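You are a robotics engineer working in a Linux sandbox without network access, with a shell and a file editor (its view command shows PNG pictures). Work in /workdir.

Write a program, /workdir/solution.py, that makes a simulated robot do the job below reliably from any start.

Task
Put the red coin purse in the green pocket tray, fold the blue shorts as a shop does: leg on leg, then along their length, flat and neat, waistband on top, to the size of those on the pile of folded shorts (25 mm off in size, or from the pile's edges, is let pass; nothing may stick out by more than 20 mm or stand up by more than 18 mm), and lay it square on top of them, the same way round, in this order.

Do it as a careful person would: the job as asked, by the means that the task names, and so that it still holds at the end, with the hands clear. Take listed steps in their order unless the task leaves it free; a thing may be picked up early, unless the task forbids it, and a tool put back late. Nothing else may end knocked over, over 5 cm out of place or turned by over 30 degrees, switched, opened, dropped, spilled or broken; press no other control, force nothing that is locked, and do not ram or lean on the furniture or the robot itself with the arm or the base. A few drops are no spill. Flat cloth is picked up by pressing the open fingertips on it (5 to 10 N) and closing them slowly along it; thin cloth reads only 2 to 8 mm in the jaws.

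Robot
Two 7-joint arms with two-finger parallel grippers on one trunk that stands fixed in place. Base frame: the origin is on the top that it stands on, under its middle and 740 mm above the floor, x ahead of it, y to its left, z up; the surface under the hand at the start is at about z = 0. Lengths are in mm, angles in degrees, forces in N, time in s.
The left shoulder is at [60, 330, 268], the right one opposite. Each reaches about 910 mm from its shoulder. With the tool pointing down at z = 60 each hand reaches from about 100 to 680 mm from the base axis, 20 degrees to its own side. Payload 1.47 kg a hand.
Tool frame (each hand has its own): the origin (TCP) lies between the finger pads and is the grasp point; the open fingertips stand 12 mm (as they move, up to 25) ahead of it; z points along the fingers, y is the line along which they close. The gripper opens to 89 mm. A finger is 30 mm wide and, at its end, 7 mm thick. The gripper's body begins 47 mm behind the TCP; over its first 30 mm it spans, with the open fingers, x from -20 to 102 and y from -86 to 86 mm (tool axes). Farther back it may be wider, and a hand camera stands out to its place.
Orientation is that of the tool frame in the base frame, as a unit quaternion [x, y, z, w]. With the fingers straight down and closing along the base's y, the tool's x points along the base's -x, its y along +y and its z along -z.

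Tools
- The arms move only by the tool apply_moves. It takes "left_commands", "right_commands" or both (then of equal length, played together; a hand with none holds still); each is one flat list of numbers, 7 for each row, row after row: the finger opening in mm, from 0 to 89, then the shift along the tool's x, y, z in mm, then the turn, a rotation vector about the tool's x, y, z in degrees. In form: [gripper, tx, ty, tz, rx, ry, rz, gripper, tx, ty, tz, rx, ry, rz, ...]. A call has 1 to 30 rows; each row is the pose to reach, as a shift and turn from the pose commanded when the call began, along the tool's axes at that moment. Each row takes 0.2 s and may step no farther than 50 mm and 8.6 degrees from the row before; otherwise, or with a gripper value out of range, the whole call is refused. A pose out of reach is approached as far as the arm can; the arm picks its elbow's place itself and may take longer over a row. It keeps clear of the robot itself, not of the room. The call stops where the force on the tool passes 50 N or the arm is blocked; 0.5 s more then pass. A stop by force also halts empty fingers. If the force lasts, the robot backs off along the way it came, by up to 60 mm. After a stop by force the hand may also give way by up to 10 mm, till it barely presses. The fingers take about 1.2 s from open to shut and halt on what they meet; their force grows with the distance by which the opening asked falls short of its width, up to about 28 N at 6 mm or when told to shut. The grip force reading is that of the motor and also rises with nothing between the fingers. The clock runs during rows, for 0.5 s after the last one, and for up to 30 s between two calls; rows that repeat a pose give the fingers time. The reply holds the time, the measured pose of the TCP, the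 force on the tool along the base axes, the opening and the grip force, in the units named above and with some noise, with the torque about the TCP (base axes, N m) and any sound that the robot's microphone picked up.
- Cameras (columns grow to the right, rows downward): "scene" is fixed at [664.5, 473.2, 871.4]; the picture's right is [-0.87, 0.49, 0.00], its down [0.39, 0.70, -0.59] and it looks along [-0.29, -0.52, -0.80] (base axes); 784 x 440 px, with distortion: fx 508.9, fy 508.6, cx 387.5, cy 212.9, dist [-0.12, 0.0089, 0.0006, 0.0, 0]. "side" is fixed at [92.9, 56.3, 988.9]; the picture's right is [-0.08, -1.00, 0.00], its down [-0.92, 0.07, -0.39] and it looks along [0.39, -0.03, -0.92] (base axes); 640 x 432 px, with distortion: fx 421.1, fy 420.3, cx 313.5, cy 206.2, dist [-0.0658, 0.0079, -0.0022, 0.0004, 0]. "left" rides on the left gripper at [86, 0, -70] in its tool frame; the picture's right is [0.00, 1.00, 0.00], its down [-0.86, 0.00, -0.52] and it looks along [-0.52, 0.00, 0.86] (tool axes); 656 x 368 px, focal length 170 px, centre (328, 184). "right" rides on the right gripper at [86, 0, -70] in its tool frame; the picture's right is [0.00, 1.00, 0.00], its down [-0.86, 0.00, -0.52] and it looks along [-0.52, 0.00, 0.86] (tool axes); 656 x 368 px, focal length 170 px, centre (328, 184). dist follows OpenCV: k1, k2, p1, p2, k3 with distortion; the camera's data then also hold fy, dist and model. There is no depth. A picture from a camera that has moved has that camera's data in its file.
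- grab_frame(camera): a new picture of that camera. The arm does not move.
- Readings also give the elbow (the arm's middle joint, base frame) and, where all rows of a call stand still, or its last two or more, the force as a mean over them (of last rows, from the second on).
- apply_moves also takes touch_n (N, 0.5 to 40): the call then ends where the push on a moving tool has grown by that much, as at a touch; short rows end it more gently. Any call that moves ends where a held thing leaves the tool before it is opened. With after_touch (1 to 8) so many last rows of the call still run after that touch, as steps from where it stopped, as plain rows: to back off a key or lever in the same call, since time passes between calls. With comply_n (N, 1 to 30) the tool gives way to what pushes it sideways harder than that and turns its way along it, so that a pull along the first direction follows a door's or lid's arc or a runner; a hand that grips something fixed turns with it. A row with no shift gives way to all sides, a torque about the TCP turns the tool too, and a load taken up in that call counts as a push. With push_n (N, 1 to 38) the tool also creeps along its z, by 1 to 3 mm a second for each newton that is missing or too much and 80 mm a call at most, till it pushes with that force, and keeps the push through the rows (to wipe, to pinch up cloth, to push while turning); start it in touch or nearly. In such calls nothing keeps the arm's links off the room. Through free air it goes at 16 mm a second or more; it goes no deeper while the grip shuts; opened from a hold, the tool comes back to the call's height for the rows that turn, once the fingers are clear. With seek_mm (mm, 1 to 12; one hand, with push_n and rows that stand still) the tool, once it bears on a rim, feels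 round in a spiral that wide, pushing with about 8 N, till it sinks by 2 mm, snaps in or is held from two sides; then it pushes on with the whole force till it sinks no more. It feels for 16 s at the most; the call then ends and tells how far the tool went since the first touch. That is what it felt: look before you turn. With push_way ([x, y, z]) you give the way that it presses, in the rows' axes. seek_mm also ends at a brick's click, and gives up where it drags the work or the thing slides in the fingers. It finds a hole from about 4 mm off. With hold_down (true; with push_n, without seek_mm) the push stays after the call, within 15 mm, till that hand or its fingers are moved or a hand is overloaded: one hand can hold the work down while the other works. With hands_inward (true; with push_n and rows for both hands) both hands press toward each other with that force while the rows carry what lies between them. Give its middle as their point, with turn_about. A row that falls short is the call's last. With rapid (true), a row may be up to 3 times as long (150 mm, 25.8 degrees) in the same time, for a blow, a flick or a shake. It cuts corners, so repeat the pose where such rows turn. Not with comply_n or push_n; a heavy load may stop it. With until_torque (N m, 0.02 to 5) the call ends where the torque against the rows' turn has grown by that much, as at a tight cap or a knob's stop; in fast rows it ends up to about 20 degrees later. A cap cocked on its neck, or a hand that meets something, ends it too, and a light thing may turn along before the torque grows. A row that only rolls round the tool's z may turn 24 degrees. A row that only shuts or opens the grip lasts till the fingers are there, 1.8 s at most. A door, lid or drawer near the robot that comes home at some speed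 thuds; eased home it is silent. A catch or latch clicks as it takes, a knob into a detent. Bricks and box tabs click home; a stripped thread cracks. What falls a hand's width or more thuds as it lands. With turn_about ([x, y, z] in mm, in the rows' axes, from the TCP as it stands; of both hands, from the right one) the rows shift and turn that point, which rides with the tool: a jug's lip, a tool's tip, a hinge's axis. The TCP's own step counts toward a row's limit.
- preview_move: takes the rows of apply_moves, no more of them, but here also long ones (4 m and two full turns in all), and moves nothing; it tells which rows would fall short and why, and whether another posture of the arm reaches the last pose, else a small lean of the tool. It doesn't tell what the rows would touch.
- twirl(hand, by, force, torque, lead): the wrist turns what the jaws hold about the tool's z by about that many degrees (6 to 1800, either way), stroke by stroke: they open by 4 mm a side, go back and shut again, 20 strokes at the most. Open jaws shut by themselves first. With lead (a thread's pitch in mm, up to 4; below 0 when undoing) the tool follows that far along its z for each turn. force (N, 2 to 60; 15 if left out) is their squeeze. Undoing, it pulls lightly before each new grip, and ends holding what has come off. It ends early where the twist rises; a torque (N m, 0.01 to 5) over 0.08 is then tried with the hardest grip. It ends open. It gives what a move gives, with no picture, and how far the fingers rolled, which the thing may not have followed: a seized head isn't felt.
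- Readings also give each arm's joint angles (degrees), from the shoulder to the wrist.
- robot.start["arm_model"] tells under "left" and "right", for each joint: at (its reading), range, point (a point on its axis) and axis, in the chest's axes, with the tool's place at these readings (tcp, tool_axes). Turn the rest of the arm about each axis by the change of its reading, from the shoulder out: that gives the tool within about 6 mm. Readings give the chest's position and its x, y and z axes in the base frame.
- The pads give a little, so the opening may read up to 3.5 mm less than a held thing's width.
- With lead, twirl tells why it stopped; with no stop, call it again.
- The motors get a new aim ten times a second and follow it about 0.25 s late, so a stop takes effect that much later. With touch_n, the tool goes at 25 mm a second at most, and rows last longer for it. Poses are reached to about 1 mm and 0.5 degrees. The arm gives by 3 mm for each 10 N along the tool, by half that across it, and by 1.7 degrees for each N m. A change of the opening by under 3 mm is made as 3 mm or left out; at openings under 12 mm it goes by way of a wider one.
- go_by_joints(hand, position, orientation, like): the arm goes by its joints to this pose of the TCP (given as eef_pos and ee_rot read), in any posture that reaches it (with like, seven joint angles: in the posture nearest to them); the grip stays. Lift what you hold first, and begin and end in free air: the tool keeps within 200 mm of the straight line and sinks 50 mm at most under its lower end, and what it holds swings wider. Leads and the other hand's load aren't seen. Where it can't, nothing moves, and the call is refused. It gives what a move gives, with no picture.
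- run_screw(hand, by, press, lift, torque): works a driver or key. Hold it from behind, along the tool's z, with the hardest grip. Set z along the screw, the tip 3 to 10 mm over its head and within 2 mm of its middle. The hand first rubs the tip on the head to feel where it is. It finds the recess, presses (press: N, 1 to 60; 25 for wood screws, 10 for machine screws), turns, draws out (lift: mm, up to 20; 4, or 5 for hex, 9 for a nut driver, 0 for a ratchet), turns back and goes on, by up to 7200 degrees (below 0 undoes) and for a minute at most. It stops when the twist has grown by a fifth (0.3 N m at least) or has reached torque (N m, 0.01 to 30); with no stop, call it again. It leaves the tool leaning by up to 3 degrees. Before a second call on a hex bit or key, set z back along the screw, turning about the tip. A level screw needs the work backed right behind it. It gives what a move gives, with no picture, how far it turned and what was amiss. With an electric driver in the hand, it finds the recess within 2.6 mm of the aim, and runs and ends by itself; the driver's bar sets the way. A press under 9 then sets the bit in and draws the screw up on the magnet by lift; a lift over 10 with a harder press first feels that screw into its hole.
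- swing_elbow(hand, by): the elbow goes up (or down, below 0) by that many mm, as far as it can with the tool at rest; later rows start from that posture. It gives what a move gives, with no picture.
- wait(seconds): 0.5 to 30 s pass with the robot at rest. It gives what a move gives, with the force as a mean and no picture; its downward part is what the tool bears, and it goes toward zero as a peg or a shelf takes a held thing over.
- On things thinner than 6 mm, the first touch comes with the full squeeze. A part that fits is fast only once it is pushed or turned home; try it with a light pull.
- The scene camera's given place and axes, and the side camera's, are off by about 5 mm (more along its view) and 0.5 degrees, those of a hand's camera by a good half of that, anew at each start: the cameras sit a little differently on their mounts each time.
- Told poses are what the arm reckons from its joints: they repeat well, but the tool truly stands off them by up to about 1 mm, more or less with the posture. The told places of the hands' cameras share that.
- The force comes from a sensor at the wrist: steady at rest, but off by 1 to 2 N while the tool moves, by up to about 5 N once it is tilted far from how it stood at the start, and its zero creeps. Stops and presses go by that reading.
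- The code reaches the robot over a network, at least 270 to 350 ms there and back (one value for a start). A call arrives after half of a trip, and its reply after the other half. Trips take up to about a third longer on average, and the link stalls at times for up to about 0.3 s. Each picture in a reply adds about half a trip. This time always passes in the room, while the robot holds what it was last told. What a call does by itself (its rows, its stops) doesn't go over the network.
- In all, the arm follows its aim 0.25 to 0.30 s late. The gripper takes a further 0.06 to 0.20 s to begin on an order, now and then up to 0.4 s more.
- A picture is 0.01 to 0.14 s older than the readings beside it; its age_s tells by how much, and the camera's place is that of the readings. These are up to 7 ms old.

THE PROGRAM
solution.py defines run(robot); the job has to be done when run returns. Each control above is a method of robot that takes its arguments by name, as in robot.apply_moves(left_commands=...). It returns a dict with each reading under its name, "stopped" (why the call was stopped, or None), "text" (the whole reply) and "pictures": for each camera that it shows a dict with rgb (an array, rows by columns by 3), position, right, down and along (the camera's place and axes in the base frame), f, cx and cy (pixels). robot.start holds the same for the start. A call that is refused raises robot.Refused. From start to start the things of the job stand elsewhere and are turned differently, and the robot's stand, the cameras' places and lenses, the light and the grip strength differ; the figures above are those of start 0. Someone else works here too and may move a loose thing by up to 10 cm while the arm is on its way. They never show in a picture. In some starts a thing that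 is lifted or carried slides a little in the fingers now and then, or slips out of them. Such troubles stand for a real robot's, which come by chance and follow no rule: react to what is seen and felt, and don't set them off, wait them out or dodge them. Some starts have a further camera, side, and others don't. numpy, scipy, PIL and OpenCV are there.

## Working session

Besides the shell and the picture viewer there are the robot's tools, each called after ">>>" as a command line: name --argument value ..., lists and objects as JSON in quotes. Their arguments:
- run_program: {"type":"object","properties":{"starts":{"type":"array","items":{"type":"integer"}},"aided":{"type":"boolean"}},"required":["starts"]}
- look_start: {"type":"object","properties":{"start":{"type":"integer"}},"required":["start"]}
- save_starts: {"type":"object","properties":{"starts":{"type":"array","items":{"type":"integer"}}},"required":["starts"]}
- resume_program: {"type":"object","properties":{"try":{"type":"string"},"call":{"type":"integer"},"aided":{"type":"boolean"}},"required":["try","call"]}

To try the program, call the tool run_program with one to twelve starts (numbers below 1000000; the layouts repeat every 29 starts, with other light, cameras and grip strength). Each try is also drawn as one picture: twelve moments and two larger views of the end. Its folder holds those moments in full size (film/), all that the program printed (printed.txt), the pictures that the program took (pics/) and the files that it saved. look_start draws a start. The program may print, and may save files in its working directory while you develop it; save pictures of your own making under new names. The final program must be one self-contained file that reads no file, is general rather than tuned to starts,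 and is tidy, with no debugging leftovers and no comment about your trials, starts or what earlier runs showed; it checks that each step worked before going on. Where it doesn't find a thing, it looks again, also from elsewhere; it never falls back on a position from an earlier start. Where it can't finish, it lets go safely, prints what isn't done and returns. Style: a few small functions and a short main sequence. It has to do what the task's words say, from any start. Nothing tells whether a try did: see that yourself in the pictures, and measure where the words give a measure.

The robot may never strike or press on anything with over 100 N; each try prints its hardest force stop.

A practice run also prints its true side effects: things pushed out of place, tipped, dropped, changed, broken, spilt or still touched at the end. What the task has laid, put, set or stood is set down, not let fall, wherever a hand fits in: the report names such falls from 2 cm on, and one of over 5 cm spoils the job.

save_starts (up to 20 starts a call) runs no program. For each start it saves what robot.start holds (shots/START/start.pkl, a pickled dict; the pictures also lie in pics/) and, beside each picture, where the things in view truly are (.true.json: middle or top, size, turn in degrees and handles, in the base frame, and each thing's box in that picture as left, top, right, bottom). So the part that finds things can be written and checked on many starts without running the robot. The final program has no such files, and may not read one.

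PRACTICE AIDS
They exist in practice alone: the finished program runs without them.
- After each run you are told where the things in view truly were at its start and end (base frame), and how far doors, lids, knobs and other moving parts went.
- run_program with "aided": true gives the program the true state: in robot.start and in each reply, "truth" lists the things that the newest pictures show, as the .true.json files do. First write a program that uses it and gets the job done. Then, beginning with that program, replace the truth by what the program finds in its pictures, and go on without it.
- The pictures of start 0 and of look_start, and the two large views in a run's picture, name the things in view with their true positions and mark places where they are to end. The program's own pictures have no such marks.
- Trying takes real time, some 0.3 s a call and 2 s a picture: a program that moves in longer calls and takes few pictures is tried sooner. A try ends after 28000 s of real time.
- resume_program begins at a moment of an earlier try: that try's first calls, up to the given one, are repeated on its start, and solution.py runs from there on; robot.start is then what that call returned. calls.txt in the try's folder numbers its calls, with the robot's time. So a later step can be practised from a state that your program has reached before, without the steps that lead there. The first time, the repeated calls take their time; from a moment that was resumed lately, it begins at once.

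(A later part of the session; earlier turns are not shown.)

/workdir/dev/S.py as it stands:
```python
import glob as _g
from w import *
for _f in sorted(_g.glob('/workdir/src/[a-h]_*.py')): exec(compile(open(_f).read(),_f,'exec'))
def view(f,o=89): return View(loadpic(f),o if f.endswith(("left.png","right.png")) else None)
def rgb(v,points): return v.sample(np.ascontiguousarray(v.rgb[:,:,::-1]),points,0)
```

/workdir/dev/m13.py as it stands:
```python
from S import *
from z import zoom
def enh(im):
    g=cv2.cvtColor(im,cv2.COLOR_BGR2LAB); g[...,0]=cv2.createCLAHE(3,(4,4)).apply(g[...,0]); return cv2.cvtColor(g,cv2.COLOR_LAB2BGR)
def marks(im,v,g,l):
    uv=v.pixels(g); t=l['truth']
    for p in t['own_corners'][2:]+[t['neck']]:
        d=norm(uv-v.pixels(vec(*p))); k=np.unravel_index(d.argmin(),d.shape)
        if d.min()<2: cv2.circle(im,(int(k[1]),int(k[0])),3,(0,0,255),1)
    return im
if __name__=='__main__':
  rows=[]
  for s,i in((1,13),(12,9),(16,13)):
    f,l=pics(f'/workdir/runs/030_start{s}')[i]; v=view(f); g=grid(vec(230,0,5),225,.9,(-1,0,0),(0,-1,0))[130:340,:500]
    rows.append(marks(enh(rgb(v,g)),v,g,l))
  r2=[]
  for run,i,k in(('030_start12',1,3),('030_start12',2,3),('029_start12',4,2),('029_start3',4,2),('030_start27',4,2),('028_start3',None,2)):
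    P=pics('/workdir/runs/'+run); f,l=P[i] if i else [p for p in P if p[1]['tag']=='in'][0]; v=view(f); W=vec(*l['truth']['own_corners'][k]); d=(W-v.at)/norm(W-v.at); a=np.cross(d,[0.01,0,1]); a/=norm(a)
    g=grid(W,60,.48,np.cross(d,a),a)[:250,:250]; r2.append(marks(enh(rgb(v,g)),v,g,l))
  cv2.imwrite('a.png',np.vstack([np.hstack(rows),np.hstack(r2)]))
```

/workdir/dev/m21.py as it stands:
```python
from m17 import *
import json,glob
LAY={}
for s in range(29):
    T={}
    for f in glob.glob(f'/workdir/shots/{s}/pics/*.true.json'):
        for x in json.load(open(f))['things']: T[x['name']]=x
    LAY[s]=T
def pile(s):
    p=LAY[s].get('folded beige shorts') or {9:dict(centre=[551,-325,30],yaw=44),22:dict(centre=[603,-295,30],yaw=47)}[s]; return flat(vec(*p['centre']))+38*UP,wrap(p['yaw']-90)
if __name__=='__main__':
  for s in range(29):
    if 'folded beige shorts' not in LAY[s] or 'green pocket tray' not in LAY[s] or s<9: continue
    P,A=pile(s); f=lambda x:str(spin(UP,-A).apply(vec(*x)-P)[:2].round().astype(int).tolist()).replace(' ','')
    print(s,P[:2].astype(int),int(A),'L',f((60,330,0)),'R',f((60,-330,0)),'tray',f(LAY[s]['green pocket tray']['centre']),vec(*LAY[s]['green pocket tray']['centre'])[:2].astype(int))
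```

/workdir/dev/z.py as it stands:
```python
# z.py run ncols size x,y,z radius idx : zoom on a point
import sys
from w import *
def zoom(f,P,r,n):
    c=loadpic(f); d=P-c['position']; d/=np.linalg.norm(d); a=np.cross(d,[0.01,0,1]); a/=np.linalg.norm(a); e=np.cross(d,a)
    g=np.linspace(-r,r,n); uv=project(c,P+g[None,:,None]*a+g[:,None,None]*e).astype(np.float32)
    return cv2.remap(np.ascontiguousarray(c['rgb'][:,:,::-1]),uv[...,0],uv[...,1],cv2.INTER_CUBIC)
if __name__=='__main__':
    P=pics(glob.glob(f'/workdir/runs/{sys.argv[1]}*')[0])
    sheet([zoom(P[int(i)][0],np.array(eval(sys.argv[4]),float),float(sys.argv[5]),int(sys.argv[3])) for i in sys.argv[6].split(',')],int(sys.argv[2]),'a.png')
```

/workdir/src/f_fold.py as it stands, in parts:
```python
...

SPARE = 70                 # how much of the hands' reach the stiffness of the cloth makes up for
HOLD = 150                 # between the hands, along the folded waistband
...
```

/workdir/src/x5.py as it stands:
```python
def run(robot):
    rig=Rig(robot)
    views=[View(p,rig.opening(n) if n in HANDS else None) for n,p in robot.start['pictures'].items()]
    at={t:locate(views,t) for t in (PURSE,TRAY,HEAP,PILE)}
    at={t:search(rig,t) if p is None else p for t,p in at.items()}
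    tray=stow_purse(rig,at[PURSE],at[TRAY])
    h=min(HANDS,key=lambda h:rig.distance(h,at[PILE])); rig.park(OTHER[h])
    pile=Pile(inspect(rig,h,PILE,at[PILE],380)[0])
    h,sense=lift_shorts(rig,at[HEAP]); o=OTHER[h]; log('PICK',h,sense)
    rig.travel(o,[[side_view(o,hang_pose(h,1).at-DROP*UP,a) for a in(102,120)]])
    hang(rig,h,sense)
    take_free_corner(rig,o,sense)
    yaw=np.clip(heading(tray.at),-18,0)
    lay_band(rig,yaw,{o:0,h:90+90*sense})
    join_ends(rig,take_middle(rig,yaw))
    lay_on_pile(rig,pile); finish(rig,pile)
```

```bash
cd /workdir/src; cat xh.py dbg.py x14.py x7.py; cd ../dev; cat g.sh of.py en.py m30.py; cat e21.py | tail -40
```

```text
def held(C,A,droop,pl,pr,w=164,tw=0):
    v=toward(A+90); b=spin(toward(A),-droop).apply(v)
    Rr=spin(v,-pr)*tool(A-90,-min(90-droop,62)); Rl=spin(b,-pl)*tool(A-90,max(droop-10,0),tw)
    return {'right':Pose(C,Rr),'left':Pose(C+w*b+Rl.apply(35*UP),Rl)}
def rel(rig,tag,h,k):
    p=rig.pose(h); c=cloth(); log(tag,p.rot.inv().apply(c[k]-p.at),rig.opening(h),'CW2',int(norm(c[4]-c[2])),'CW3',int(norm(c[4]-c[3])))
def result(rig,pile,tag='END'):
    t=TRUTH['blue shorts']; b=pile.local(np.array(t['corners']))
    log(tag,pile.local(cloth()),'box',b.min(0)[:2],b.max(0)[:2],'top',t['top_z'])
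def truepile():
    t=TRUTH['folded beige shorts']; p=Pile.__new__(Pile); p.at=flat(vec(*t['centre']))+38*UP; p.yaw=wrap(t['yaw']-90); p.size=vec(274,304,0); p.at=p.place(0,-3,0); return p
def rezip(rig):
    r=rig.pose('right'); top=r.at; yaw=heading(r.rot.apply([1,0,0]))
    fork=lambda ahead,below,grip=None: Pose(top+spin(UP,yaw).apply([ahead,0,-below]),tool(yaw,76),grip)
    rig.move("left", fork(-39, 120), fork(-39, 120, grip=18), Pose()); rig.move("left", fork(-42, SPAN-4), Pose(grip=SHUT), step=10)
def dofold(rig,pile):
    pic(rig,'zip','left'); p=rig.pose('left'); log('WTOOL',rig.robot.n,p.rot.inv().apply(cloth()[2:]-p.at),rig.opening('left'))
    st=[hold_band(rig,*s) for s in fold_stages(pile,'left',LACK)]; shake_out(rig); rig.move_both(st[:1],calm=8); rig.raise_elbows(); rig.wait(2)
    pic(rig,'hang','scene'); result(rig,pile,'HANG')
    rig.move_both(st[1:4],step=25,calm=3); rig.raise_elbows(); pic(rig,'turn','scene'); result(rig,pile,'TURN')
    rig.move_both(st[4:],step=25); release(rig); log('N',rig.robot.n)


def profile(rig,pile):
    for a in (0,80):
        rots=[tool(pile.yaw+a+d,t,180) for d in(0,20,-20) for t in(75,60)]
        try: rig.travel('right',[[Pose(pile.at+30*UP-235*toward(heading(r.apply(UP)))-r.apply(CAMERA),r)] for r in rots],[0,1,5,6,5,6],False); pic(rig,'prof','right')
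        except Trouble: pass
def finish(rig,pile):
    rig.park('left'); rig.robot.tag='top'; rig.look('right',pile.at,330); pic(rig,'end','scene'); result(rig,pile)
def air(rig,pile,droop=15,pitch=105,d=(0,0,0),hold=None):
    m,e,_=upright(pile,-75,15,105,90); c=pile.place(*((m+e)/2+d)); h=spin(toward(pile.yaw),-droop).apply((hold or HOLD)/2*toward(pile.yaw+80))
    return hold_band(rig,c-h,c+h,pitch)
def state(rig,pile,tag):
    rig.wait(1.5); pic(rig,'hang','scene'); c=pile.local(cloth()); b=pile.local(np.array(TRUTH['blue shorts']['corners']))
    log('ST',tag,c[:2]-c[4],'gap',int(norm(c[0]-c[1])),'w',int(np.ptp(b[:,1])),'CW',norm(c[2:4]-c[4]),rig.opening('left'),rig.opening('right'))
def shake(rig,pile,d,n=4,**k):
    st=[air(rig,pile,d=s*vec(*d),**k) for s in [1,-1]*n+[0]]
    rig.state=rig.robot.apply_moves(rapid=True,**{k:v for h in HANDS for k,v in rig.rows(h,[s[h] for s in st]).items()})
def band(rig,x,y,z,yaw,droop,pitch=105,hold=None):
    m=vec(x,y,z); return hold_band(rig,m,m+spin(toward(yaw),-droop).apply((hold or HOLD)*toward(yaw+90)),pitch)
def state2(rig,tag,w=1):
    rig.wait(w); pic(rig,'hang','scene'); c=cloth(); y=heading(c[2]+c[3]-2*c[4])-90; L=lambda p:spin(UP,-y).apply(p-c[4]); b=L(np.array(TRUTH['blue shorts']['corners']))
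    log('ST',tag,L(c[:2]),'gap',int(norm(c[0]-c[1])),'v',vec(b[:,1].min(),b[:,1].max()),'CW',norm(c[2:4]-c[4]),rig.opening('left'),rig.opening('right'))

# ================= development only =================
import json as _json, time as _time, traceback as _tb
_T0=_time.time(); TRUTH={}; RIG=[None]
def log(*a):
    f=lambda x: np.round(x).astype(int).tolist() if isinstance(x,np.ndarray) else round(x,2) if isinstance(x,float) else x
    with open('log.txt','a') as o: print(*[f(x) for x in a],file=o)
def cloth():
    t=TRUTH.get('blue shorts'); return np.array(t['own_corners']+[t['neck']]) if t else np.zeros((5,3))
class Spy:
    def __init__(s,r):
        s.r=r; s.start=dict(r.start); s.Refused=r.Refused; s.last=r.start; s.n=0; s.np=0; s.tag=''
        if 'arm_model' not in s.start: s.start['arm_model']=ARM_MODEL
        for t in r.start.get('truth') or []: TRUTH[t['name']]=t
    def __getattr__(s,name):
        def call(**kw):
            who=[f.name for f in _tb.extract_stack()[:-1] if f.name not in('move','move_both','<listcomp>','picture','travel','wait','pic')][-1]
            s.n+=1
            try: L=getattr(s.r,name)(**kw)
            except s.Refused as e:
                log(f'#{s.n} {who} REFUSED',str(e)[:80],kw.get('hand'),np.array(kw.get('position',[])),np.array(kw.get('like',[]))); raise
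            for t in L.get('truth') or []: TRUTH[t['name']]=t
            I=lambda v:' '.join('%.0f'%x for x in v)
            if name=='grab_frame':
                t=TRUTH.get('blue shorts')
                with open('piclog.txt','a') as f: print(_json.dumps({'cam':kw['camera'],'tag':s.tag or who,'truth':t,**{k:s.last[k] for h in HANDS for k in(h+'_eef_pos',h+'_ee_rot',h+'_opening')}}),file=f)
                log(f'#{s.n}   pic{s.np}',kw['camera'],s.tag or who,*((str(cloth().astype(int).tolist()).replace(', ',','),t['top_z']) if t else ())); s.np+=1; s.tag=''
            elif 'left_eef_pos' in L:
                s.last=L; hs=[h for h in HANDS if h+'_commands' in kw or kw.get('hand')==h]
                log(f"#{s.n} [{_time.time()-_T0:.0f}s t={L['time']:.0f}] {who}{'*' if name=='go_by_joints' else ''}",*[f"{h[0].upper()}({I(L[h+'_eef_pos'])}) o={L[h+'_opening']} F({I(L[h+'_ft_force'])}) q({I(L[h+'_joint angles'])})" for h in hs],(L['stopped'] or '')[:100])
                x=[l[:150] for l in L['text'].split('\n') if l and not l.startswith(('left_','right_','chest','time','stopped in','stops so')) and 'allow a turn' not in l]
                if x: log('      !',x)
            return L
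        return call
def pic(rig,tag,*cams):
    for c in cams:
        try: rig.robot.tag=tag; v=rig.picture(c)
        except rig.robot.Refused: v=None
    return v
def resume(robot):
    rig=Rig(robot)
    for h in HANDS: rig.grips[h]=0 if rig.opening(h)<12 else min(89,rig.opening(h))
    return rig
def variant(robot,n):
    return int(abs(robot.start['pictures']['scene']['position']).sum()*10+.5)%n
_run=run; _print=print
def print(*a,**k):
    _print(*a,**k)
    if not k: log('PRINT',*a)
def run(robot):
    try: _run(Spy(robot))
    except Exception as e: log('CRASH',_tb.format_exc()[-700:])
ARM_MODEL={'left': {'at': [60.6, -20.62, -21.25, 114.76, -7.37, 84.55, -138.79], 'range': [[-175.0, 175.0], [-116.0, 118.0], [-175.0, 175.0], [-3.0, 181.0], [-175.0, 175.0], [-95.0, 178.0], [-175.0, 175.0]], 'point': [[60.0, 330.0, 0.0], [60.0, 330.0, 0.0], [9.4, 419.9, 274.3], [48.4, 389.3, 291.5], [316.6, 167.0, 335.8], [316.6, 167.0, 335.8], [373.8, 116.8, 238.9]], 'axis': [[0.0, 0.0, -1.0], [0.8712, 0.4909, 0.0], [0.1729, -0.3068, -0.9359], [0.6454, 0.7531, -0.1277], [-0.748, 0.657, 0.0939], [0.6599, 0.7513, 0.0001], [-0.0008, 0.0006, 1.0]], 'slides': [False, False, False, False, False, False, False], 'tcp': [373.9, 116.7, 89.1], 'tool_axes': [[-1.0, 0.0015, -0.0008], [0.0015, 1.0, -0.0006], [0.0008, -0.0006, -1.0]]}, 'right': {'at': [62.43, -34.53, -24.76, 123.76, -13.71, 88.27, -137.92], 'range': [[-175.0, 175.0], [-116.0, 118.0], [-175.0, 175.0], [-3.0, 181.0], [-175.0, 175.0], [-95.0, 178.0], [-175.0, 175.0]], 'point': [[60.0, -330.0, 0.0], [60.0, -330.0, 0.0], [-16.9, -477.2, 241.4], [20.8, -452.6, 268.4], [289.0, -235.5, 333.5], [289.0, -235.5, 333.5], [345.5, -184.5, 236.5]], 'axis': [[0.0, 0.0, 1.0], [-0.8865, 0.4628, 0.0], [-0.2623, -0.5025, 0.8238], [-0.6453, 0.7261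, 0.2374], [0.7423, 0.6694, -0.0298], [-0.6697, 0.7426, 0.0005], [0.0, 0.0007, -1.0]], 'slides': [False, False, False, False, False, False, False], 'tcp': [345.5, -184.4, 86.7], 'tool_axes': [[-1.0, 0.0005, 0.0], [0.0005, 1.0, 0.0007], [0.0, 0.0007, -1.0]]}}
KEYS={0: [676, -215], 1: [295, -381], 2: [325, -497], 3: [416, -709], 4: [415, -639], 5: [639, -218], 6: [297, -616], 7: [347, -622], 8: [322, -496], 9: [264, -629], 10: [365, -608], 11: [321, -632], 12: [375, -540], 13: [437, -523], 14: [681, -211], 15: [295, -666], 16: [772, 303], 17: [262, -485], 18: [671, -210], 19: [270, -654], 20: [304, -615], 21: [380, -654], 22: [312, -611], 23: [691, -207], 24: [296, -627], 25: [425, -581], 26: [291, -549], 27: [97, -579], 28: [401, -558]}
def layout():
    c=TRUTH['blue shorts']['centre']
    return min(KEYS,key=lambda k:np.hypot(KEYS[k][0]-c[0],KEYS[k][1]-c[1]))
def run(robot):
    rig=resume(robot); pile=Pile.__new__(Pile); pile.at,pile.yaw,pile.size=vec(*PILE_AT[:2],38),PILE_AT[2],vec(274,304,0); pile.at=pile.place(0,-3,0)
    stages,short=plan_fold(rig,pile); log('ST',short,[pile.local(s['left'].at).astype(int).tolist() for s in stages])
    rig.move_both(stages[:1], calm=8); rig.wait(2); pic(rig,'hang','scene')
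    if FAST:
        rig.move_both(stages[1:2], step=25, calm=3); rig.raise_elbows()
        P=rig.paths(stages[2:6],5); n=len(P['left']); idx=[]; i=0; v=3
        while i<n-1: i=min(n-1,i+v); idx.append(i); v=min(v+4,FAST//5)
        log('ST',idx)
        rig.state=rig.robot.apply_moves(rapid=True,**{k:v for h in HANDS for k,v in rig.rows(h,[P[h][i] for i in idx]).items()})
    else:
        rig.move_both(stages[1:6], step=25, calm=3)
    rig.raise_elbows(); pic(rig,'turn','scene'); result(rig,pile,'TURN')
    rig.move_both(stages[6:], step=25); release(rig,pile,short); log('N',robot.n); finish(rig,pile); profile(rig,pile)
def run(robot):
    rig=resume(robot); pic(rig,'x','scene'); pile=truepile(); rezip(rig); lay_on_pile(rig,pile); finish(rig,pile); profile(rig,pile)
#!/bin/bash
# g.sh run pattern
for d in /workdir/runs/$1_*; do echo "== ${d##*start}"; grep -h -E "${2:-XXX}|Trouble:|Error|REFUSED|PRINT" $d/log.txt | sed -E 's/ \[[0-9]+s t=[0-9]+\]//; s/, /,/g' | cut -c1-${3:-200}; done
import glob,re,sys,numpy as np
for p in sys.argv[1:]:
  for d in sorted(glob.glob(f'/workdir/runs/{p}_*')):
    t=open(d+'/log.txt').read(); g=lambda k:(lambda m:[float(x) for x in re.findall(r'-?\d+\.?\d*',m[-1])] if m else None)(re.findall(r'^'+k+r' (.*)$',t,re.M))
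    b,te,w=g('BAND'),g('TENT'),g('WTOOL')
    if not(b and te and w): continue
    W=np.array(b[4:13]).reshape(3,3); T=np.array(te[:9]).reshape(3,3); Z=np.array(w[1:10]).reshape(3,3)
    r,l=(0,1) if W[0,1]<W[1,1] else (1,0); I=lambda v:str(np.round(v).astype(int).tolist()).replace(' ','')
    print(d[14:].replace('_start',':'),'yaw %.0f'%b[3],'R=W%d'%(r+2),'ang %.1f'%np.degrees((W[r,0]-W[l,0])/(W[l,1]-W[r,1])),'r',I(W[r]),'l',I(W[l]),'C',I(W[2,:2]),'| tent',I(T[r]),I(T[l]),I(T[2]),te[9],'| d',int(Z[r,2]-Z[l,2]),int(Z[r,0]-Z[l,0]))
# en.py runs N cols [noside] : end state in the pile's frame
import sys
from m13 import *
from m21 import LAY,pile
PX={9:(vec(551,-325,38),-46)}
ims=[]; N=int(sys.argv[2])
for d in sorted(glob.glob(f'/workdir/runs/{sys.argv[1]}')):
    if not os.path.exists(d+'/piclog.txt'): continue
    s=int(d.split('start')[1])%29; P,A=PX.get(s) or pile(s)
    for f,l in pics(d):
        if l['tag'] not in('top','end') or (l['tag']=='end' and len(sys.argv)>4): continue
        v=view(f)
        if l['tag']=='top': g=grid(P+12*UP,215,430/N,-toward(A),-toward(A+90))[:N,:N]
        else: e=(P-v.at)/norm(P-v.at); a=np.cross(e,[0.01,0,1]); a/=norm(a); g=grid(P,215,430/N,np.cross(e,a),a)[:N,:N]
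        im=enh(rgb(v,g)); im=marks(im,v,g,l) if l['truth'] else im
        if l['tag']=='top': k=N/430; cv2.rectangle(im,(int((215-149)*k),int((215-137)*k)),(int((215+155)*k),int((215+137)*k)),(0,255,255),1)
        ims.append(cv2.putText(im.copy(),d.split('start')[1]+' '+str(l['truth'] and l['truth']['top_z']),(2,14),0,.45,(0,255,255),1))
sheet(ims,int(sys.argv[3]),'a.png')
import sys,pickle,time; sys.path.insert(0,'/workdir')
from m21 import LAY,pile
import solution as S, numpy as np
class R: start=dict(pickle.load(open('/workdir/shots/0/start.pkl','rb')))
rig=S.Rig(R)
for s in range(29):
    P,A={9:(S.vec(551,-325,38),-46)}.get(s) or pile(s); p=S.Pile.__new__(S.Pile); p.at=P; p.yaw=A; p.size=S.vec(274,304,0)
    t=time.time(); st,short=S.plan_fold(rig,p)
    print(s,P[:2].astype(int),int(A),[int(rig.distance(h,P)) for h in S.HANDS],'turn',[int(p.local(st[3][h].at)[0]) for h in S.HANDS],int(rig.distance('left',st[3]['left'].at)),short,end=' | ' if s%2==0 else '\n')
print(time.time()-t)
def run(robot):
    b=Bot(robot)
    P=lambda x,y,z:O+u*x+v*y+UP*z
    def look():
        b.do('right',[(b.pose('right')[0]*[1,1,0]+UP*150,None),eye(P(60,-110,170),P(20,110,0))]); b.pic('right'); see(b); rel(b)
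    way(b,low(-188,32)); release(b)
    b.joints('right',*eye(P(60,-110,190),P(20,110,0))); look()
    R=tool(A+90,0)
    pinch(b,'right',P(72,130,0),R,60,70)
    p=b.pose('right')[0]
    b.do('right',[(p+UP*8,),(p+UP*8+u*52,),(p+UP*4+u*52,),(None,None,40),(p+UP*60+u*58,)],step=10); look()
    W=[]
    for x,y,a in[(112,y,0) for y in(25,50,125,150,205,230)]+[(112-k*.95,250-k*.3,107) for k in(25,50,125,150,200)]:
        W+=[(P(x,y,75),tool(A+a,0),44),(P(x,y,31),),(None,),(P(x,y,75),)]
    b.do('right',W)
    look()
```

```bash
cd /workdir/src; sed -i 's/^SPARE = 70 /SPARE = 110/' f_fold.py; grep -n "^SPARE" f_fold.py; ./mk x5.py
```

```text
3:SPARE = 110                # how much of the hands' reach the stiffness of the cloth makes up for
```

>>> run_program --starts '[58,59,60,61,62,64,65,66,67,68,69,70]' --aided true

```text
start 58: the program ran to its end; ended at 216 s after 104 calls; force stops 0; side effects: none; picture: runs/108_start58/film.png
truly, at the start (base frame, mm): red coin purse middle [443.0, -11.0, 10.0], turned 171.0 degrees; din dish top [364.0, 203.0, 4.0], turned 165.0 degrees; blue shorts middle [676.0, -215.0, 34.0], its own corners (two of the hem, then the upper outer ends) [[723.0, -214.0, 1.0], [683.0, -90.0, 1.0], [582.0, -116.0, 5.0], [592.0, -266.0, 2.0]], the middle of its top edge [638.0, -146.0, 1.0], 18% lying open; green pocket tray middle [364.0, 203.0, 11.0], turned 165.0 degrees; folded beige shorts middle [619.0, 225.0, 30.0], turned 91.0 degrees; folded grey shorts middle [638.0, 239.0, 14.0], turned 88.0 degrees; linen board middle [621.0, 229.0, 3.0], turned 90.0 degrees
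truly, at the end (base frame, mm): red coin purse middle [363.0, 207.0, 14.0], turned -104.0 degrees; din dish top [364.0, 203.0, 4.0], turned 165.0 degrees; blue shorts middle [621.0, 219.0, 54.0], its own corners (two of the hem, then the upper outer ends) [[543.0, 365.0, 44.0], [606.0, 394.0, 20.0], [470.0, 243.0, 51.0], [477.0, 260.0, 37.0]], the middle of its top edge [478.0, 72.0, 43.0], 31% lying open; folded beige shorts middle [619.0, 225.0, 30.0], turned 91.0 degrees; folded grey shorts middle [638.0, 239.0, 14.0], turned 88.0 degrees; linen board middle [621.0, 229.0, 3.0], turned 90.0 degrees; green pocket tray middle [364.0, 203.0, 11.0], turned 165.0 degrees

start 59: the program ran to its end; ended at 85 s after 47 calls; force stops 0; side effects: none; picture: runs/108_start59/film.png
truly, at the start (base frame, mm): red coin purse middle [208.0, -128.0, 10.0], turned 142.0 degrees; din dish top [370.0, 121.0, 4.0], turned 149.0 degrees; blue shorts middle [295.0, -381.0, 34.0], its own corners (two of the hem, then the upper outer ends) [[320.0, -421.0, 1.0], [405.0, -323.0, 1.0], [331.0, -250.0, 6.0], [208.0, -336.0, 2.0]], the middle of its top edge [334.0, -313.0, 1.0], 18% lying open; folded beige shorts middle [517.0, -83.0, 30.0], turned 44.0 degrees; green pocket tray middle [370.0, 121.0, 11.0], turned 149.0 degrees; folded grey shorts middle [539.0, -88.0, 14.0], turned 41.0 degrees; linen board middle [522.0, -82.0, 3.0], turned 43.0 degrees
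truly, at the end (base frame, mm): red coin purse middle [368.0, 121.0, 14.0], turned 59.0 degrees; din dish top [370.0, 121.0, 4.0], turned 149.0 degrees; blue shorts middle [291.0, -383.0, 26.0], its own corners (two of the hem, then the upper outer ends) [[320.0, -420.0, 1.0], [420.0, -323.0, 1.0], [344.0, -247.0, 7.0], [133.0, -364.0, 10.0]], the middle of its top edge [288.0, -287.0, 1.0], 22% lying open

start 60: the program ran to its end; ended at 247 s after 115 calls; force stops 0; side effects: none; picture: runs/108_start60/film.png
truly, at the start (base frame, mm): red coin purse middle [323.0, -221.0, 10.0], turned 144.0 degrees; din dish top [438.0, 50.0, 4.0], turned 126.0 degrees; blue shorts middle [325.0, -497.0, 34.0], its own corners (two of the hem, then the upper outer ends) [[351.0, -536.0, 1.0], [434.0, -436.0, 1.0], [357.0, -365.0, 5.0], [237.0, -455.0, 2.0]], the middle of its top edge [362.0, -428.0, 1.0], 18% lying open; green pocket tray middle [438.0, 50.0, 11.0], turned 126.0 degrees; folded beige shorts middle [599.0, -144.0, 30.0], turned 50.0 degrees; folded grey shorts middle [620.0, -147.0, 14.0], turned 48.0 degrees; linen board middle [604.0, -142.0, 3.0], turned 49.0 degrees
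truly, at the end (base frame, mm): red coin purse middle [436.0, 49.0, 14.0], turned -144.0 degrees; din dish top [438.0, 50.0, 4.0], turned 126.0 degrees; blue shorts middle [591.0, -162.0, 51.0], its own corners (two of the hem, then the upper outer ends) [[627.0, 7.0, 43.0], [682.0, -56.0, 44.0], [519.0, -31.0, 52.0], [512.0, -17.0, 36.0]], the middle of its top edge [395.0, -157.0, 45.0], 31% lying open; folded beige shorts middle [599.0, -144.0, 30.0], turned 50.0 degrees; folded grey shorts middle [620.0, -147.0, 14.0], turned 48.0 degrees; linen board middle [604.0, -142.0, 3.0], turned 49.0 degrees; green pocket tray middle [438.0, 50.0, 11.0], turned 126.0 degrees

start 61: the program ran to its end; ended at 225 s after 104 calls; force stops 0; side effects: none; picture: runs/108_start61/film.png
truly, at the start (base frame, mm): red coin purse middle [383.0, -444.0, 10.0], turned 132.0 degrees; din dish top [454.0, -200.0, 4.0], turned 131.0 degrees; blue shorts middle [416.0, -709.0, 34.0], its own corners (two of the hem, then the upper outer ends) [[444.0, -746.0, 1.0], [520.0, -640.0, 1.0], [440.0, -575.0, 5.0], [325.0, -671.0, 2.0]], the middle of its top edge [448.0, -638.0, 1.0], 18% lying open; green pocket tray middle [454.0, -200.0, 11.0], turned 131.0 degrees
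truly, at the end (base frame, mm): red coin purse middle [452.0, -198.0, 14.0], turned -138.0 degrees; din dish top [454.0, -200.0, 4.0], turned 131.0 degrees; blue shorts middle [654.0, -366.0, 53.0], its own corners (two of the hem, then the upper outer ends) [[717.0, -208.0, 34.0], [743.0, -262.0, 41.0], [592.0, -247.0, 53.0], [580.0, -232.0, 34.0]], the middle of its top edge [454.0, -368.0, 47.0], 31% lying open; folded beige shorts middle [655.0, -358.0, 30.0], turned 43.0 degrees; folded grey shorts middle [677.0, -365.0, 14.0], turned 41.0 degrees; linen board middle [660.0, -357.0, 3.0], turned 42.0 degrees; green pocket tray middle [454.0, -200.0, 11.0], turned 131.0 degrees

start 62: the program ran to its end; ended at 218 s after 104 calls; force stops 0; side effects: none; picture: runs/108_start62/film.png
truly, at the start (base frame, mm): red coin purse middle [362.0, -324.0, 10.0], turned 133.0 degrees; din dish top [521.0, -79.0, 4.0], turned 148.0 degrees; blue shorts middle [415.0, -639.0, 34.0], its own corners (two of the hem, then the upper outer ends) [[443.0, -676.0, 1.0], [520.0, -571.0, 1.0], [440.0, -505.0, 5.0], [324.0, -600.0, 2.0]], the middle of its top edge [448.0, -568.0, 1.0], 18% lying open; green pocket tray middle [521.0, -79.0, 11.0], turned 148.0 degrees
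truly, at the end (base frame, mm): red coin purse middle [521.0, -77.0, 14.0], turned 57.0 degrees; din dish top [521.0, -79.0, 4.0], turned 148.0 degrees; blue shorts middle [669.0, -291.0, 49.0], its own corners (two of the hem, then the upper outer ends) [[705.0, -143.0, 48.0], [786.0, -149.0, 2.0], [550.0, -164.0, 46.0], [573.0, -169.0, 36.0]], the middle of its top edge [456.0, -312.0, 43.0], 33% lying open; folded beige shorts middle [664.0, -282.0, 30.0], turned 49.0 degrees; folded grey shorts middle [685.0, -285.0, 14.0], turned 47.0 degrees; linen board middle [669.0, -280.0, 3.0], turned 48.0 degrees; green pocket tray middle [521.0, -79.0, 11.0], turned 148.0 degrees

start 64: the program ran to its end; ended at 228 s after 104 calls; force stops 0; side effects: none; picture: runs/108_start64/film.png
truly, at the start (base frame, mm): red coin purse middle [308.0, -361.0, 10.0], turned 161.0 degrees; din dish top [374.0, -154.0, 4.0], turned 164.0 degrees; blue shorts middle [297.0, -616.0, 34.0], its own corners (two of the hem, then the upper outer ends) [[309.0, -661.0, 1.0], [420.0, -594.0, 1.0], [371.0, -502.0, 5.0], [228.0, -547.0, 2.0]], the middle of its top edge [355.0, -563.0, 1.0], 18% lying open; green pocket tray middle [374.0, -154.0, 11.0], turned 164.0 degrees; folded beige shorts middle [582.0, -308.0, 30.0], turned 47.0 degrees; folded grey shorts middle [605.0, -311.0, 14.0], turned 44.0 degrees; linen board middle [586.0, -307.0, 3.0], turned 46.0 degrees
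truly, at the end (base frame, mm): red coin purse middle [371.0, -154.0, 14.0], turned 76.0 degrees; din dish top [372.0, -154.0, 4.0], turned 165.0 degrees; blue shorts middle [580.0, -320.0, 52.0], its own corners (two of the hem, then the upper outer ends) [[628.0, -169.0, 50.0], [686.0, -193.0, 33.0], [502.0, -186.0, 54.0], [507.0, -188.0, 40.0]], the middle of its top edge [378.0, -315.0, 47.0], 31% lying open; folded beige shorts middle [582.0, -308.0, 30.0], turned 47.0 degrees; folded grey shorts middle [605.0, -311.0, 14.0], turned 44.0 degrees; linen board middle [586.0, -307.0, 3.0], turned 46.0 degrees; green pocket tray middle [372.0, -154.0, 11.0], turned 165.0 degrees

start 65: the program ran to its end; ended at 231 s after 104 calls; force stops 0; side effects: none; picture: runs/108_start65/film.png
truly, at the start (base frame, mm): red coin purse middle [340.0, -341.0, 10.0], turned 115.0 degrees; din dish top [422.0, -88.0, 4.0], turned 152.0 degrees; blue shorts middle [347.0, -622.0, 34.0], its own corners (two of the hem, then the upper outer ends) [[373.0, -660.0, 1.0], [454.0, -559.0, 1.0], [377.0, -489.0, 5.0], [258.0, -581.0, 2.0]], the middle of its top edge [383.0, -552.0, 1.0], 18% lying open; green pocket tray middle [422.0, -88.0, 11.0], turned 152.0 degrees
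truly, at the end (base frame, mm): red coin purse middle [421.0, -86.0, 14.0], turned 62.0 degrees; din dish top [421.0, -87.0, 4.0], turned 152.0 degrees; blue shorts middle [595.0, -279.0, 50.0], its own corners (two of the hem, then the upper outer ends) [[686.0, -118.0, 18.0], [674.0, -180.0, 39.0], [511.0, -156.0, 51.0], [500.0, -144.0, 28.0]], the middle of its top edge [385.0, -287.0, 50.0], 32% lying open; folded beige shorts middle [586.0, -278.0, 30.0], turned 45.0 degrees; folded grey shorts middle [609.0, -282.0, 14.0], turned 42.0 degrees; linen board middle [591.0, -276.0, 3.0], turned 44.0 degrees; green pocket tray middle [421.0, -87.0, 11.0], turned 152.0 degrees

start 66: the program ran to its end; ended at 242 s after 117 calls; force stops 0; side effects: none; picture: runs/108_start66/film.png
truly, at the start (base frame, mm): red coin purse middle [338.0, -187.0, 10.0], turned 138.0 degrees; din dish top [415.0, -25.0, 4.0], turned 104.0 degrees; blue shorts middle [322.0, -496.0, 34.0], its own corners (two of the hem, then the upper outer ends) [[337.0, -541.0, 1.0], [442.0, -464.0, 1.0], [386.0, -377.0, 5.0], [247.0, -432.0, 2.0]], the middle of its top edge [375.0, -439.0, 1.0], 18% lying open; green pocket tray middle [415.0, -25.0, 11.0], turned 104.0 degrees
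truly, at the end (base frame, mm): red coin purse middle [413.0, -25.0, 14.0], turned -166.0 degrees; din dish top [415.0, -25.0, 4.0], turned 104.0 degrees; blue shorts middle [650.0, -161.0, 52.0], its own corners (two of the hem, then the upper outer ends) [[775.0, -72.0, 27.0], [753.0, -61.0, 11.0], [545.0, -58.0, 59.0], [561.0, -46.0, 49.0]], the middle of its top edge [439.0, -183.0, 45.0], 29% lying open; folded beige shorts middle [635.0, -178.0, 30.0], turned 45.0 degrees; folded grey shorts middle [658.0, -182.0, 14.0], turned 42.0 degrees; linen board middle [640.0, -177.0, 3.0], turned 44.0 degrees; green pocket tray middle [415.0, -25.0, 11.0], turned 104.0 degrees
Trying the purse again: stopped in row 5 (right hand): the held thing left the tool; the commanded pose is now the measured one

start 67: the program ran to its end; ended at 24 s after 18 calls; force stops 0; side effects: none; picture: runs/108_start67/film.png
truly, at the start (base frame, mm): red coin purse middle [280.0, -371.0, 10.0], turned 152.0 degrees; din dish top [370.0, -146.0, 4.0], turned 143.0 degrees; blue shorts middle [264.0, -629.0, 34.0], its own corners (two of the hem, then the upper outer ends) [[294.0, -665.0, 1.0], [364.0, -555.0, 1.0], [279.0, -494.0, 5.0], [171.0, -597.0, 2.0]], the middle of its top edge [292.0, -556.0, 1.0], 18% lying open; green pocket tray middle [370.0, -146.0, 11.0], turned 143.0 degrees
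truly, at the end (base frame, mm): red coin purse middle [280.0, -371.0, 10.0], turned 152.0 degrees; din dish top [370.0, -146.0, 4.0], turned 143.0 degrees; blue shorts middle [264.0, -629.0, 34.0], its own corners (two of the hem, then the upper outer ends) [[294.0, -665.0, 1.0], [364.0, -555.0, 1.0], [279.0, -494.0, 5.0], [171.0, -597.0, 2.0]], the middle of its top edge [292.0, -556.0, 1.0], 18% lying open; green pocket tray middle [370.0, -146.0, 11.0], turned 143.0 degrees; folded beige shorts middle [551.0, -325.0, 30.0], turned 44.0 degrees

start 68: the program ran to its end; ended at 224 s after 104 calls; force stops 0; side effects: none; picture: runs/108_start68/film.png
truly, at the start (base frame, mm): red coin purse middle [333.0, -242.0, 10.0], turned 104.0 degrees; din dish top [441.0, -101.0, 4.0], turned 135.0 degrees; blue shorts middle [365.0, -608.0, 34.0], its own corners (two of the hem, then the upper outer ends) [[386.0, -650.0, 1.0], [480.0, -561.0, 1.0], [413.0, -481.0, 5.0], [282.0, -555.0, 2.0]], the middle of its top edge [410.0, -545.0, 1.0], 18% lying open; green pocket tray middle [441.0, -101.0, 11.0], turned 135.0 degrees
truly, at the end (base frame, mm): red coin purse middle [441.0, -104.0, 14.0], turned 45.0 degrees; din dish top [441.0, -101.0, 4.0], turned 135.0 degrees; blue shorts middle [635.0, -257.0, 50.0], its own corners (two of the hem, then the upper outer ends) [[678.0, -111.0, 53.0], [739.0, -129.0, 35.0], [552.0, -119.0, 54.0], [556.0, -121.0, 41.0]], the middle of its top edge [432.0, -252.0, 52.0], 31% lying open; folded beige shorts middle [632.0, -239.0, 30.0], turned 47.0 degrees; folded grey shorts middle [655.0, -242.0, 14.0], turned 44.0 degrees; linen board middle [636.0, -238.0, 3.0], turned 46.0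 degrees; green pocket tray middle [441.0, -101.0, 11.0], turned 135.0 degrees

start 69: the program ran to its end; ended at 239 s after 118 calls; force stops 0; side effects: none; picture: runs/108_start69/film.png
truly, at the start (base frame, mm): red coin purse middle [301.0, -341.0, 10.0], turned 126.0 degrees; din dish top [377.0, -142.0, 4.0], turned 121.0 degrees; blue shorts middle [321.0, -632.0, 34.0], its own corners (two of the hem, then the upper outer ends) [[351.0, -668.0, 1.0], [423.0, -560.0, 1.0], [340.0, -497.0, 5.0], [229.0, -598.0, 2.0]], the middle of its top edge [351.0, -560.0, 1.0], 18% lying open; green pocket tray middle [377.0, -142.0, 11.0], turned 121.0 degrees; folded beige shorts middle [580.0, -292.0, 30.0], turned 49.0 degrees; folded grey shorts middle [601.0, -296.0, 14.0], turned 46.0 degrees; linen board middle [584.0, -291.0, 3.0], turned 47.0 degrees
truly, at the end (base frame, mm): red coin purse middle [377.0, -145.0, 14.0], turned -149.0 degrees; din dish top [377.0, -142.0, 4.0], turned 121.0 degrees; blue shorts middle [572.0, -304.0, 54.0], its own corners (two of the hem, then the upper outer ends) [[644.0, -138.0, 38.0], [668.0, -193.0, 40.0], [503.0, -183.0, 56.0], [488.0, -174.0, 33.0]], the middle of its top edge [374.0, -312.0, 49.0], 30% lying open; folded beige shorts middle [579.0, -292.0, 30.0], turned 48.0 degrees; folded grey shorts middle [601.0, -296.0, 14.0], turned 46.0 degrees; linen board middle [584.0, -291.0, 3.0], turned 47.0 degrees; green pocket tray middle [377.0, -142.0, 11.0], turned 121.0 degrees

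start 70: the program ran to its end; ended at 225 s after 103 calls; force stops 0; side effects: none; picture: runs/108_start70/film.png
truly, at the start (base frame, mm): red coin purse middle [381.0, -217.0, 10.0], turned 143.0 degrees; din dish top [463.0, -66.0, 4.0], turned 125.0 degrees; blue shorts middle [375.0, -540.0, 34.0], its own corners (two of the hem, then the upper outer ends) [[389.0, -584.0, 1.0], [496.0, -511.0, 1.0], [442.0, -422.0, 5.0], [302.0, -475.0, 2.0]], the middle of its top edge [429.0, -484.0, 1.0], 18% lying open; green pocket tray middle [463.0, -66.0, 11.0], turned 125.0 degrees; folded beige shorts middle [666.0, -202.0, 30.0], turned 48.0 degrees; folded grey shorts middle [688.0, -206.0, 14.0], turned 46.0 degrees; linen board middle [670.0, -201.0, 3.0], turned 47.0 degrees
truly, at the end (base frame, mm): red coin purse middle [462.0, -65.0, 14.0], turned -146.0 degrees; din dish top [463.0, -65.0, 4.0], turned 125.0 degrees; blue shorts middle [667.0, -212.0, 52.0], its own corners (two of the hem, then the upper outer ends) [[718.0, -48.0, 43.0], [762.0, -77.0, 34.0], [573.0, -84.0, 50.0], [577.0, -78.0, 33.0]], the middle of its top edge [461.0, -223.0, 47.0], 31% lying open; folded beige shorts middle [666.0, -202.0, 30.0], turned 48.0 degrees; folded grey shorts middle [688.0, -206.0, 14.0], turned 46.0 degrees; linen board middle [670.0, -201.0, 3.0], turned 47.0 degrees; green pocket tray middle [463.0, -65.0, 11.0], turned 125.0 degrees
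```

```bash
cd /workdir/dev; ./g.sh 108 "^(END|CRASH)" 130; python3 of.py 108; python3 en.py '108_*' 200 8
```

```text
== 58
END [[-74,144,6],[-11,172,-18],[-148,22,13],[-141,39,-1],[-142,-149,5]] box [-142,-149] [132,150] top 93.0
== 59
CRASH Traceback (most recent call last):
<run_path>.Trouble: the shorts could not be measured
== 60
END [[-75,137,5],[8,124,6],[-133,39,14],[-148,45,-2],[-147,-138,7]] box [-147,-160] [139,145] top 83.0
== 61
END [[-67,150,-4],[-10,133,3],[-123,32,15],[-142,33,-4],[-128,-152,9]] box [-128,-152] [121,160] top 81.0
== 62
END [[-61,133,10],[3,183,-36],[-162,14,8],[-142,26,-2],[-133,-159,5]] box [-133,-159] [126,186] top 74.0
== 64
END [[-61,138,12],[-3,160,-5],[-141,39,16],[-136,41,2],[-142,-140,9]] box [-142,-145] [132,150] top 78.0
== 65
END [[-43,186,-20],[-7,134,1],[-138,34,13],[-154,35,-10],[-133,-148,12]] box [-133,-148] [121,188] top 86.0
== 66
PRINT Trying the purse again: stopped in row 5 (right hand): the held thing left the tool; the commanded pose is now the measured 
END [[25,177,-11],[2,169,-27],[-147,23,21],[-144,43,11],[-133,-140,7]] box [-133,-140] [124,186] top 86.0
== 67
CRASH Traceback (most recent call last):
<run_path>.Trouble: the pile could not be found
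== 68
END [[-57,127,15],[0,156,-3],[-143,35,16],[-138,36,3],[-138,-144,14]] box [-138,-144] [135,165] top 82.0
== 69
END [[-59,163,0],[-4,138,2],[-133,35,18],[-150,31,-5],[-141,-148,11]] box [-141,-154] [129,170] top 79.0
== 70
END [[-63,154,5],[-11,162,-4],[-146,30,12],[-147,37,-5],[-135,-148,9]] box [-135,-148] [130,154] top 86.0
108:58 yaw 5 R=W3 ang -3.9 r [-11,-179,14] l [13,178,12] C [0,-1] | tent [-46,-35,-178] [-67,1,-159] [-39,2,9] 6.9 | d 12 -14
108:60 yaw 9 R=W3 ang -2.5 r [6,-179,17] l [22,192,7] C [-1,-3] | tent [-64,-23,-168] [-52,35,-176] [-39,1,5] 8.1 | d -13 -5
108:61 yaw -14 R=W3 ang -3.1 r [-3,-180,15] l [17,188,6] C [-2,1] | tent [-53,-29,-178] [-37,12,-182] [-39,5,7] 8.1 | d -17 -7
108:62 yaw -5 R=W3 ang -2.3 r [-9,-179,14] l [6,187,8] C [-2,0] | tent [-43,-29,-179] [-77,9,-168] [-38,2,8] 6.0 | d 24 -7
108:64 yaw -11 R=W3 ang -2.9 r [-2,-185,15] l [17,190,7] C [-1,1] | tent [-52,-21,-176] [-57,17,-178] [-35,8,5] 5.8 | d 9 -1
108:65 yaw -9 R=W3 ang -0.3 r [-2,-180,19] l [0,188,9] C [-4,-1] | tent [-52,-42,-176] [-48,21,-180] [-38,4,5] 8.0 | d -18 -4
108:66 yaw 2 R=W3 ang -1.9 r [-10,-183,16] l [2,187,11] C [-2,-3] | tent [-54,-20,-186] [-54,17,-174] [-43,1,3] 6.5 | d 2 -14
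108:68 yaw -8 R=W3 ang -1.7 r [-6,-176,20] l [5,190,9] C [-4,5] | tent [-48,-30,-175] [-55,19,-180] [-34,8,4] 6.0 | d 6 1
108:69 yaw -10 R=W3 ang -2.8 r [3,-179,15] l [21,190,11] C [-2,7] | tent [-50,-34,-173] [-44,17,-181] [-34,11,-1] 6.3 | d -18 0
108:70 yaw -3 R=W3 ang -2.0 r [-3,-182,14] l [10,188,10] C [1,3] | tent [-46,-45,-176] [-61,-4,-174] [-36,3,6] 8.4 | d 0 -7
```

View /workdir/dev/a.png

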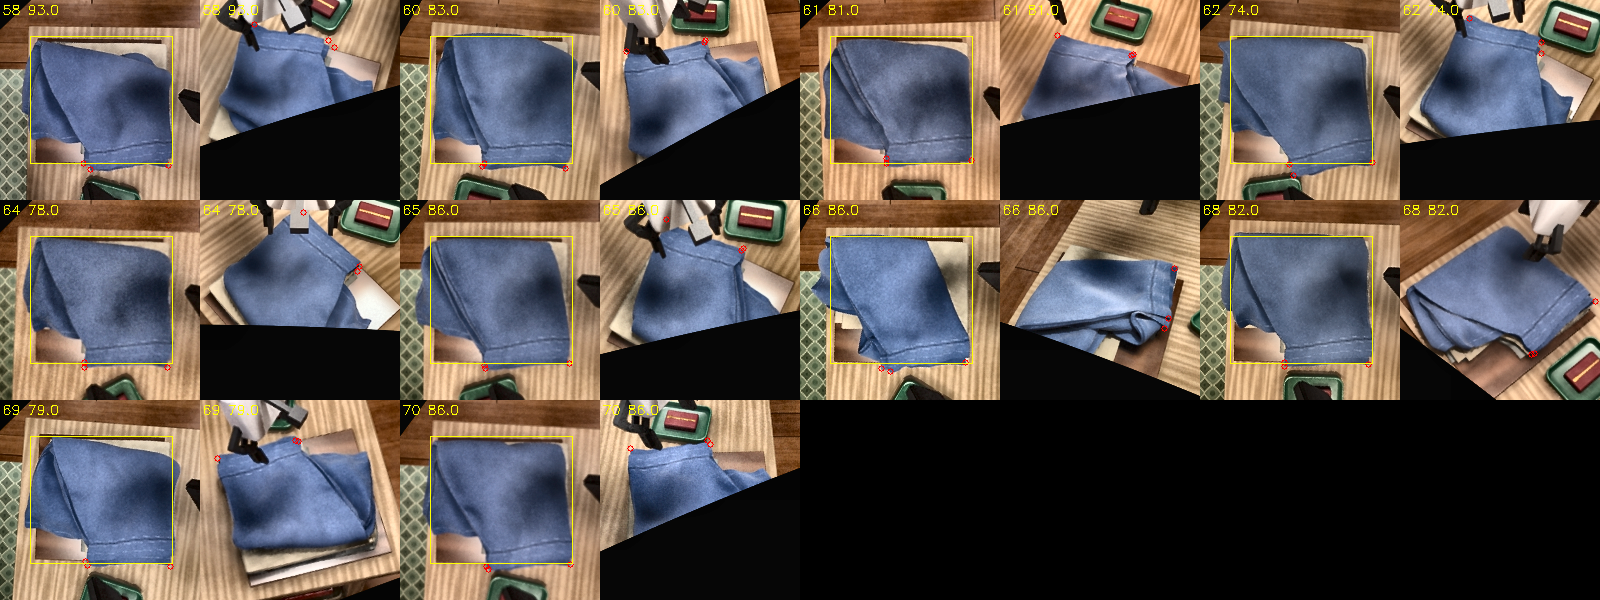

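```bash
cd /workdir/dev; cat tg.py; sed -n 1,40p m13.py; ls ../src/old; python3 tg.py '108_start6[1246]' 'tent zip' 0.6 4
```

```text
# tg.py runs tags scale cols [cam]
import sys
from m13 import *
ims=[]; k=float(sys.argv[3])
for d in [d for p in sys.argv[1].split() for d in sorted(glob.glob('/workdir/runs/'+p))]:
    if not os.path.exists(d+'/piclog.txt'): continue
    for f,l in pics(d):
        if l['tag'] in sys.argv[2].split() and (len(sys.argv)<6 or l['cam'] in sys.argv[5]):
            v=view(f); im=enh(np.ascontiguousarray(v.rgb[:,:,::-1]))
            if abs(v.axes[0,2])>abs(v.axes[1,2]) and not os.environ.get('NOROT'): im=cv2.rotate(im,cv2.ROTATE_90_CLOCKWISE if v.axes[0,2]<0 else cv2.ROTATE_90_COUNTERCLOCKWISE)
            ims.append(cv2.putText(cv2.resize(im,None,fx=k,fy=k,interpolation=cv2.INTER_AREA),d[14:].replace('_start',':')+l['cam'][0],(2,14),0,.45,(0,255,255),1))
H,W=max(i.shape[0] for i in ims),max(i.shape[1] for i in ims); C=int(sys.argv[4])
rows=[np.hstack([np.pad(i,((0,max(j.shape[0] for j in ims[n:n+C])-i.shape[0]),(0,0),(0,0))) for i in ims[n:n+C]]) for n in range(0,len(ims),C)]
W=max(r.shape[1] for r in rows); cv2.imwrite('a.png',np.vstack([np.pad(r,((0,0),(0,W-r.shape[1]),(0,0))) for r in rows]))
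from S import *
from z import zoom
def enh(im):
    g=cv2.cvtColor(im,cv2.COLOR_BGR2LAB); g[...,0]=cv2.createCLAHE(3,(4,4)).apply(g[...,0]); return cv2.cvtColor(g,cv2.COLOR_LAB2BGR)
def marks(im,v,g,l):
    uv=v.pixels(g); t=l['truth']
    for p in t['own_corners'][2:]+[t['neck']]:
        d=norm(uv-v.pixels(vec(*p))); k=np.unravel_index(d.argmin(),d.shape)
        if d.min()<2: cv2.circle(im,(int(k[1]),int(k[0])),3,(0,0,255),1)
    return im
if __name__=='__main__':
  rows=[]
  for s,i in((1,13),(12,9),(16,13)):
    f,l=pics(f'/workdir/runs/030_start{s}')[i]; v=view(f); g=grid(vec(230,0,5),225,.9,(-1,0,0),(0,-1,0))[130:340,:500]
    rows.append(marks(enh(rgb(v,g)),v,g,l))
  r2=[]
  for run,i,k in(('030_start12',1,3),('030_start12',2,3),('029_start12',4,2),('029_start3',4,2),('030_start27',4,2),('028_start3',None,2)):
    P=pics('/workdir/runs/'+run); f,l=P[i] if i else [p for p in P if p[1]['tag']=='in'][0]; v=view(f); W=vec(*l['truth']['own_corners'][k]); d=(W-v.at)/norm(W-v.at); a=np.cross(d,[0.01,0,1]); a/=norm(a)
    g=grid(W,60,.48,np.cross(d,a),a)[:250,:250]; r2.append(marks(enh(rgb(v,g)),v,g,l))
  cv2.imwrite('a.png',np.vstack([np.hstack(rows),np.hstack(r2)]))
d_hang_064.py
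d_hang_K.py
e_band_064.py
e_band_K.py
e_band_M.py
x5_K.py
```

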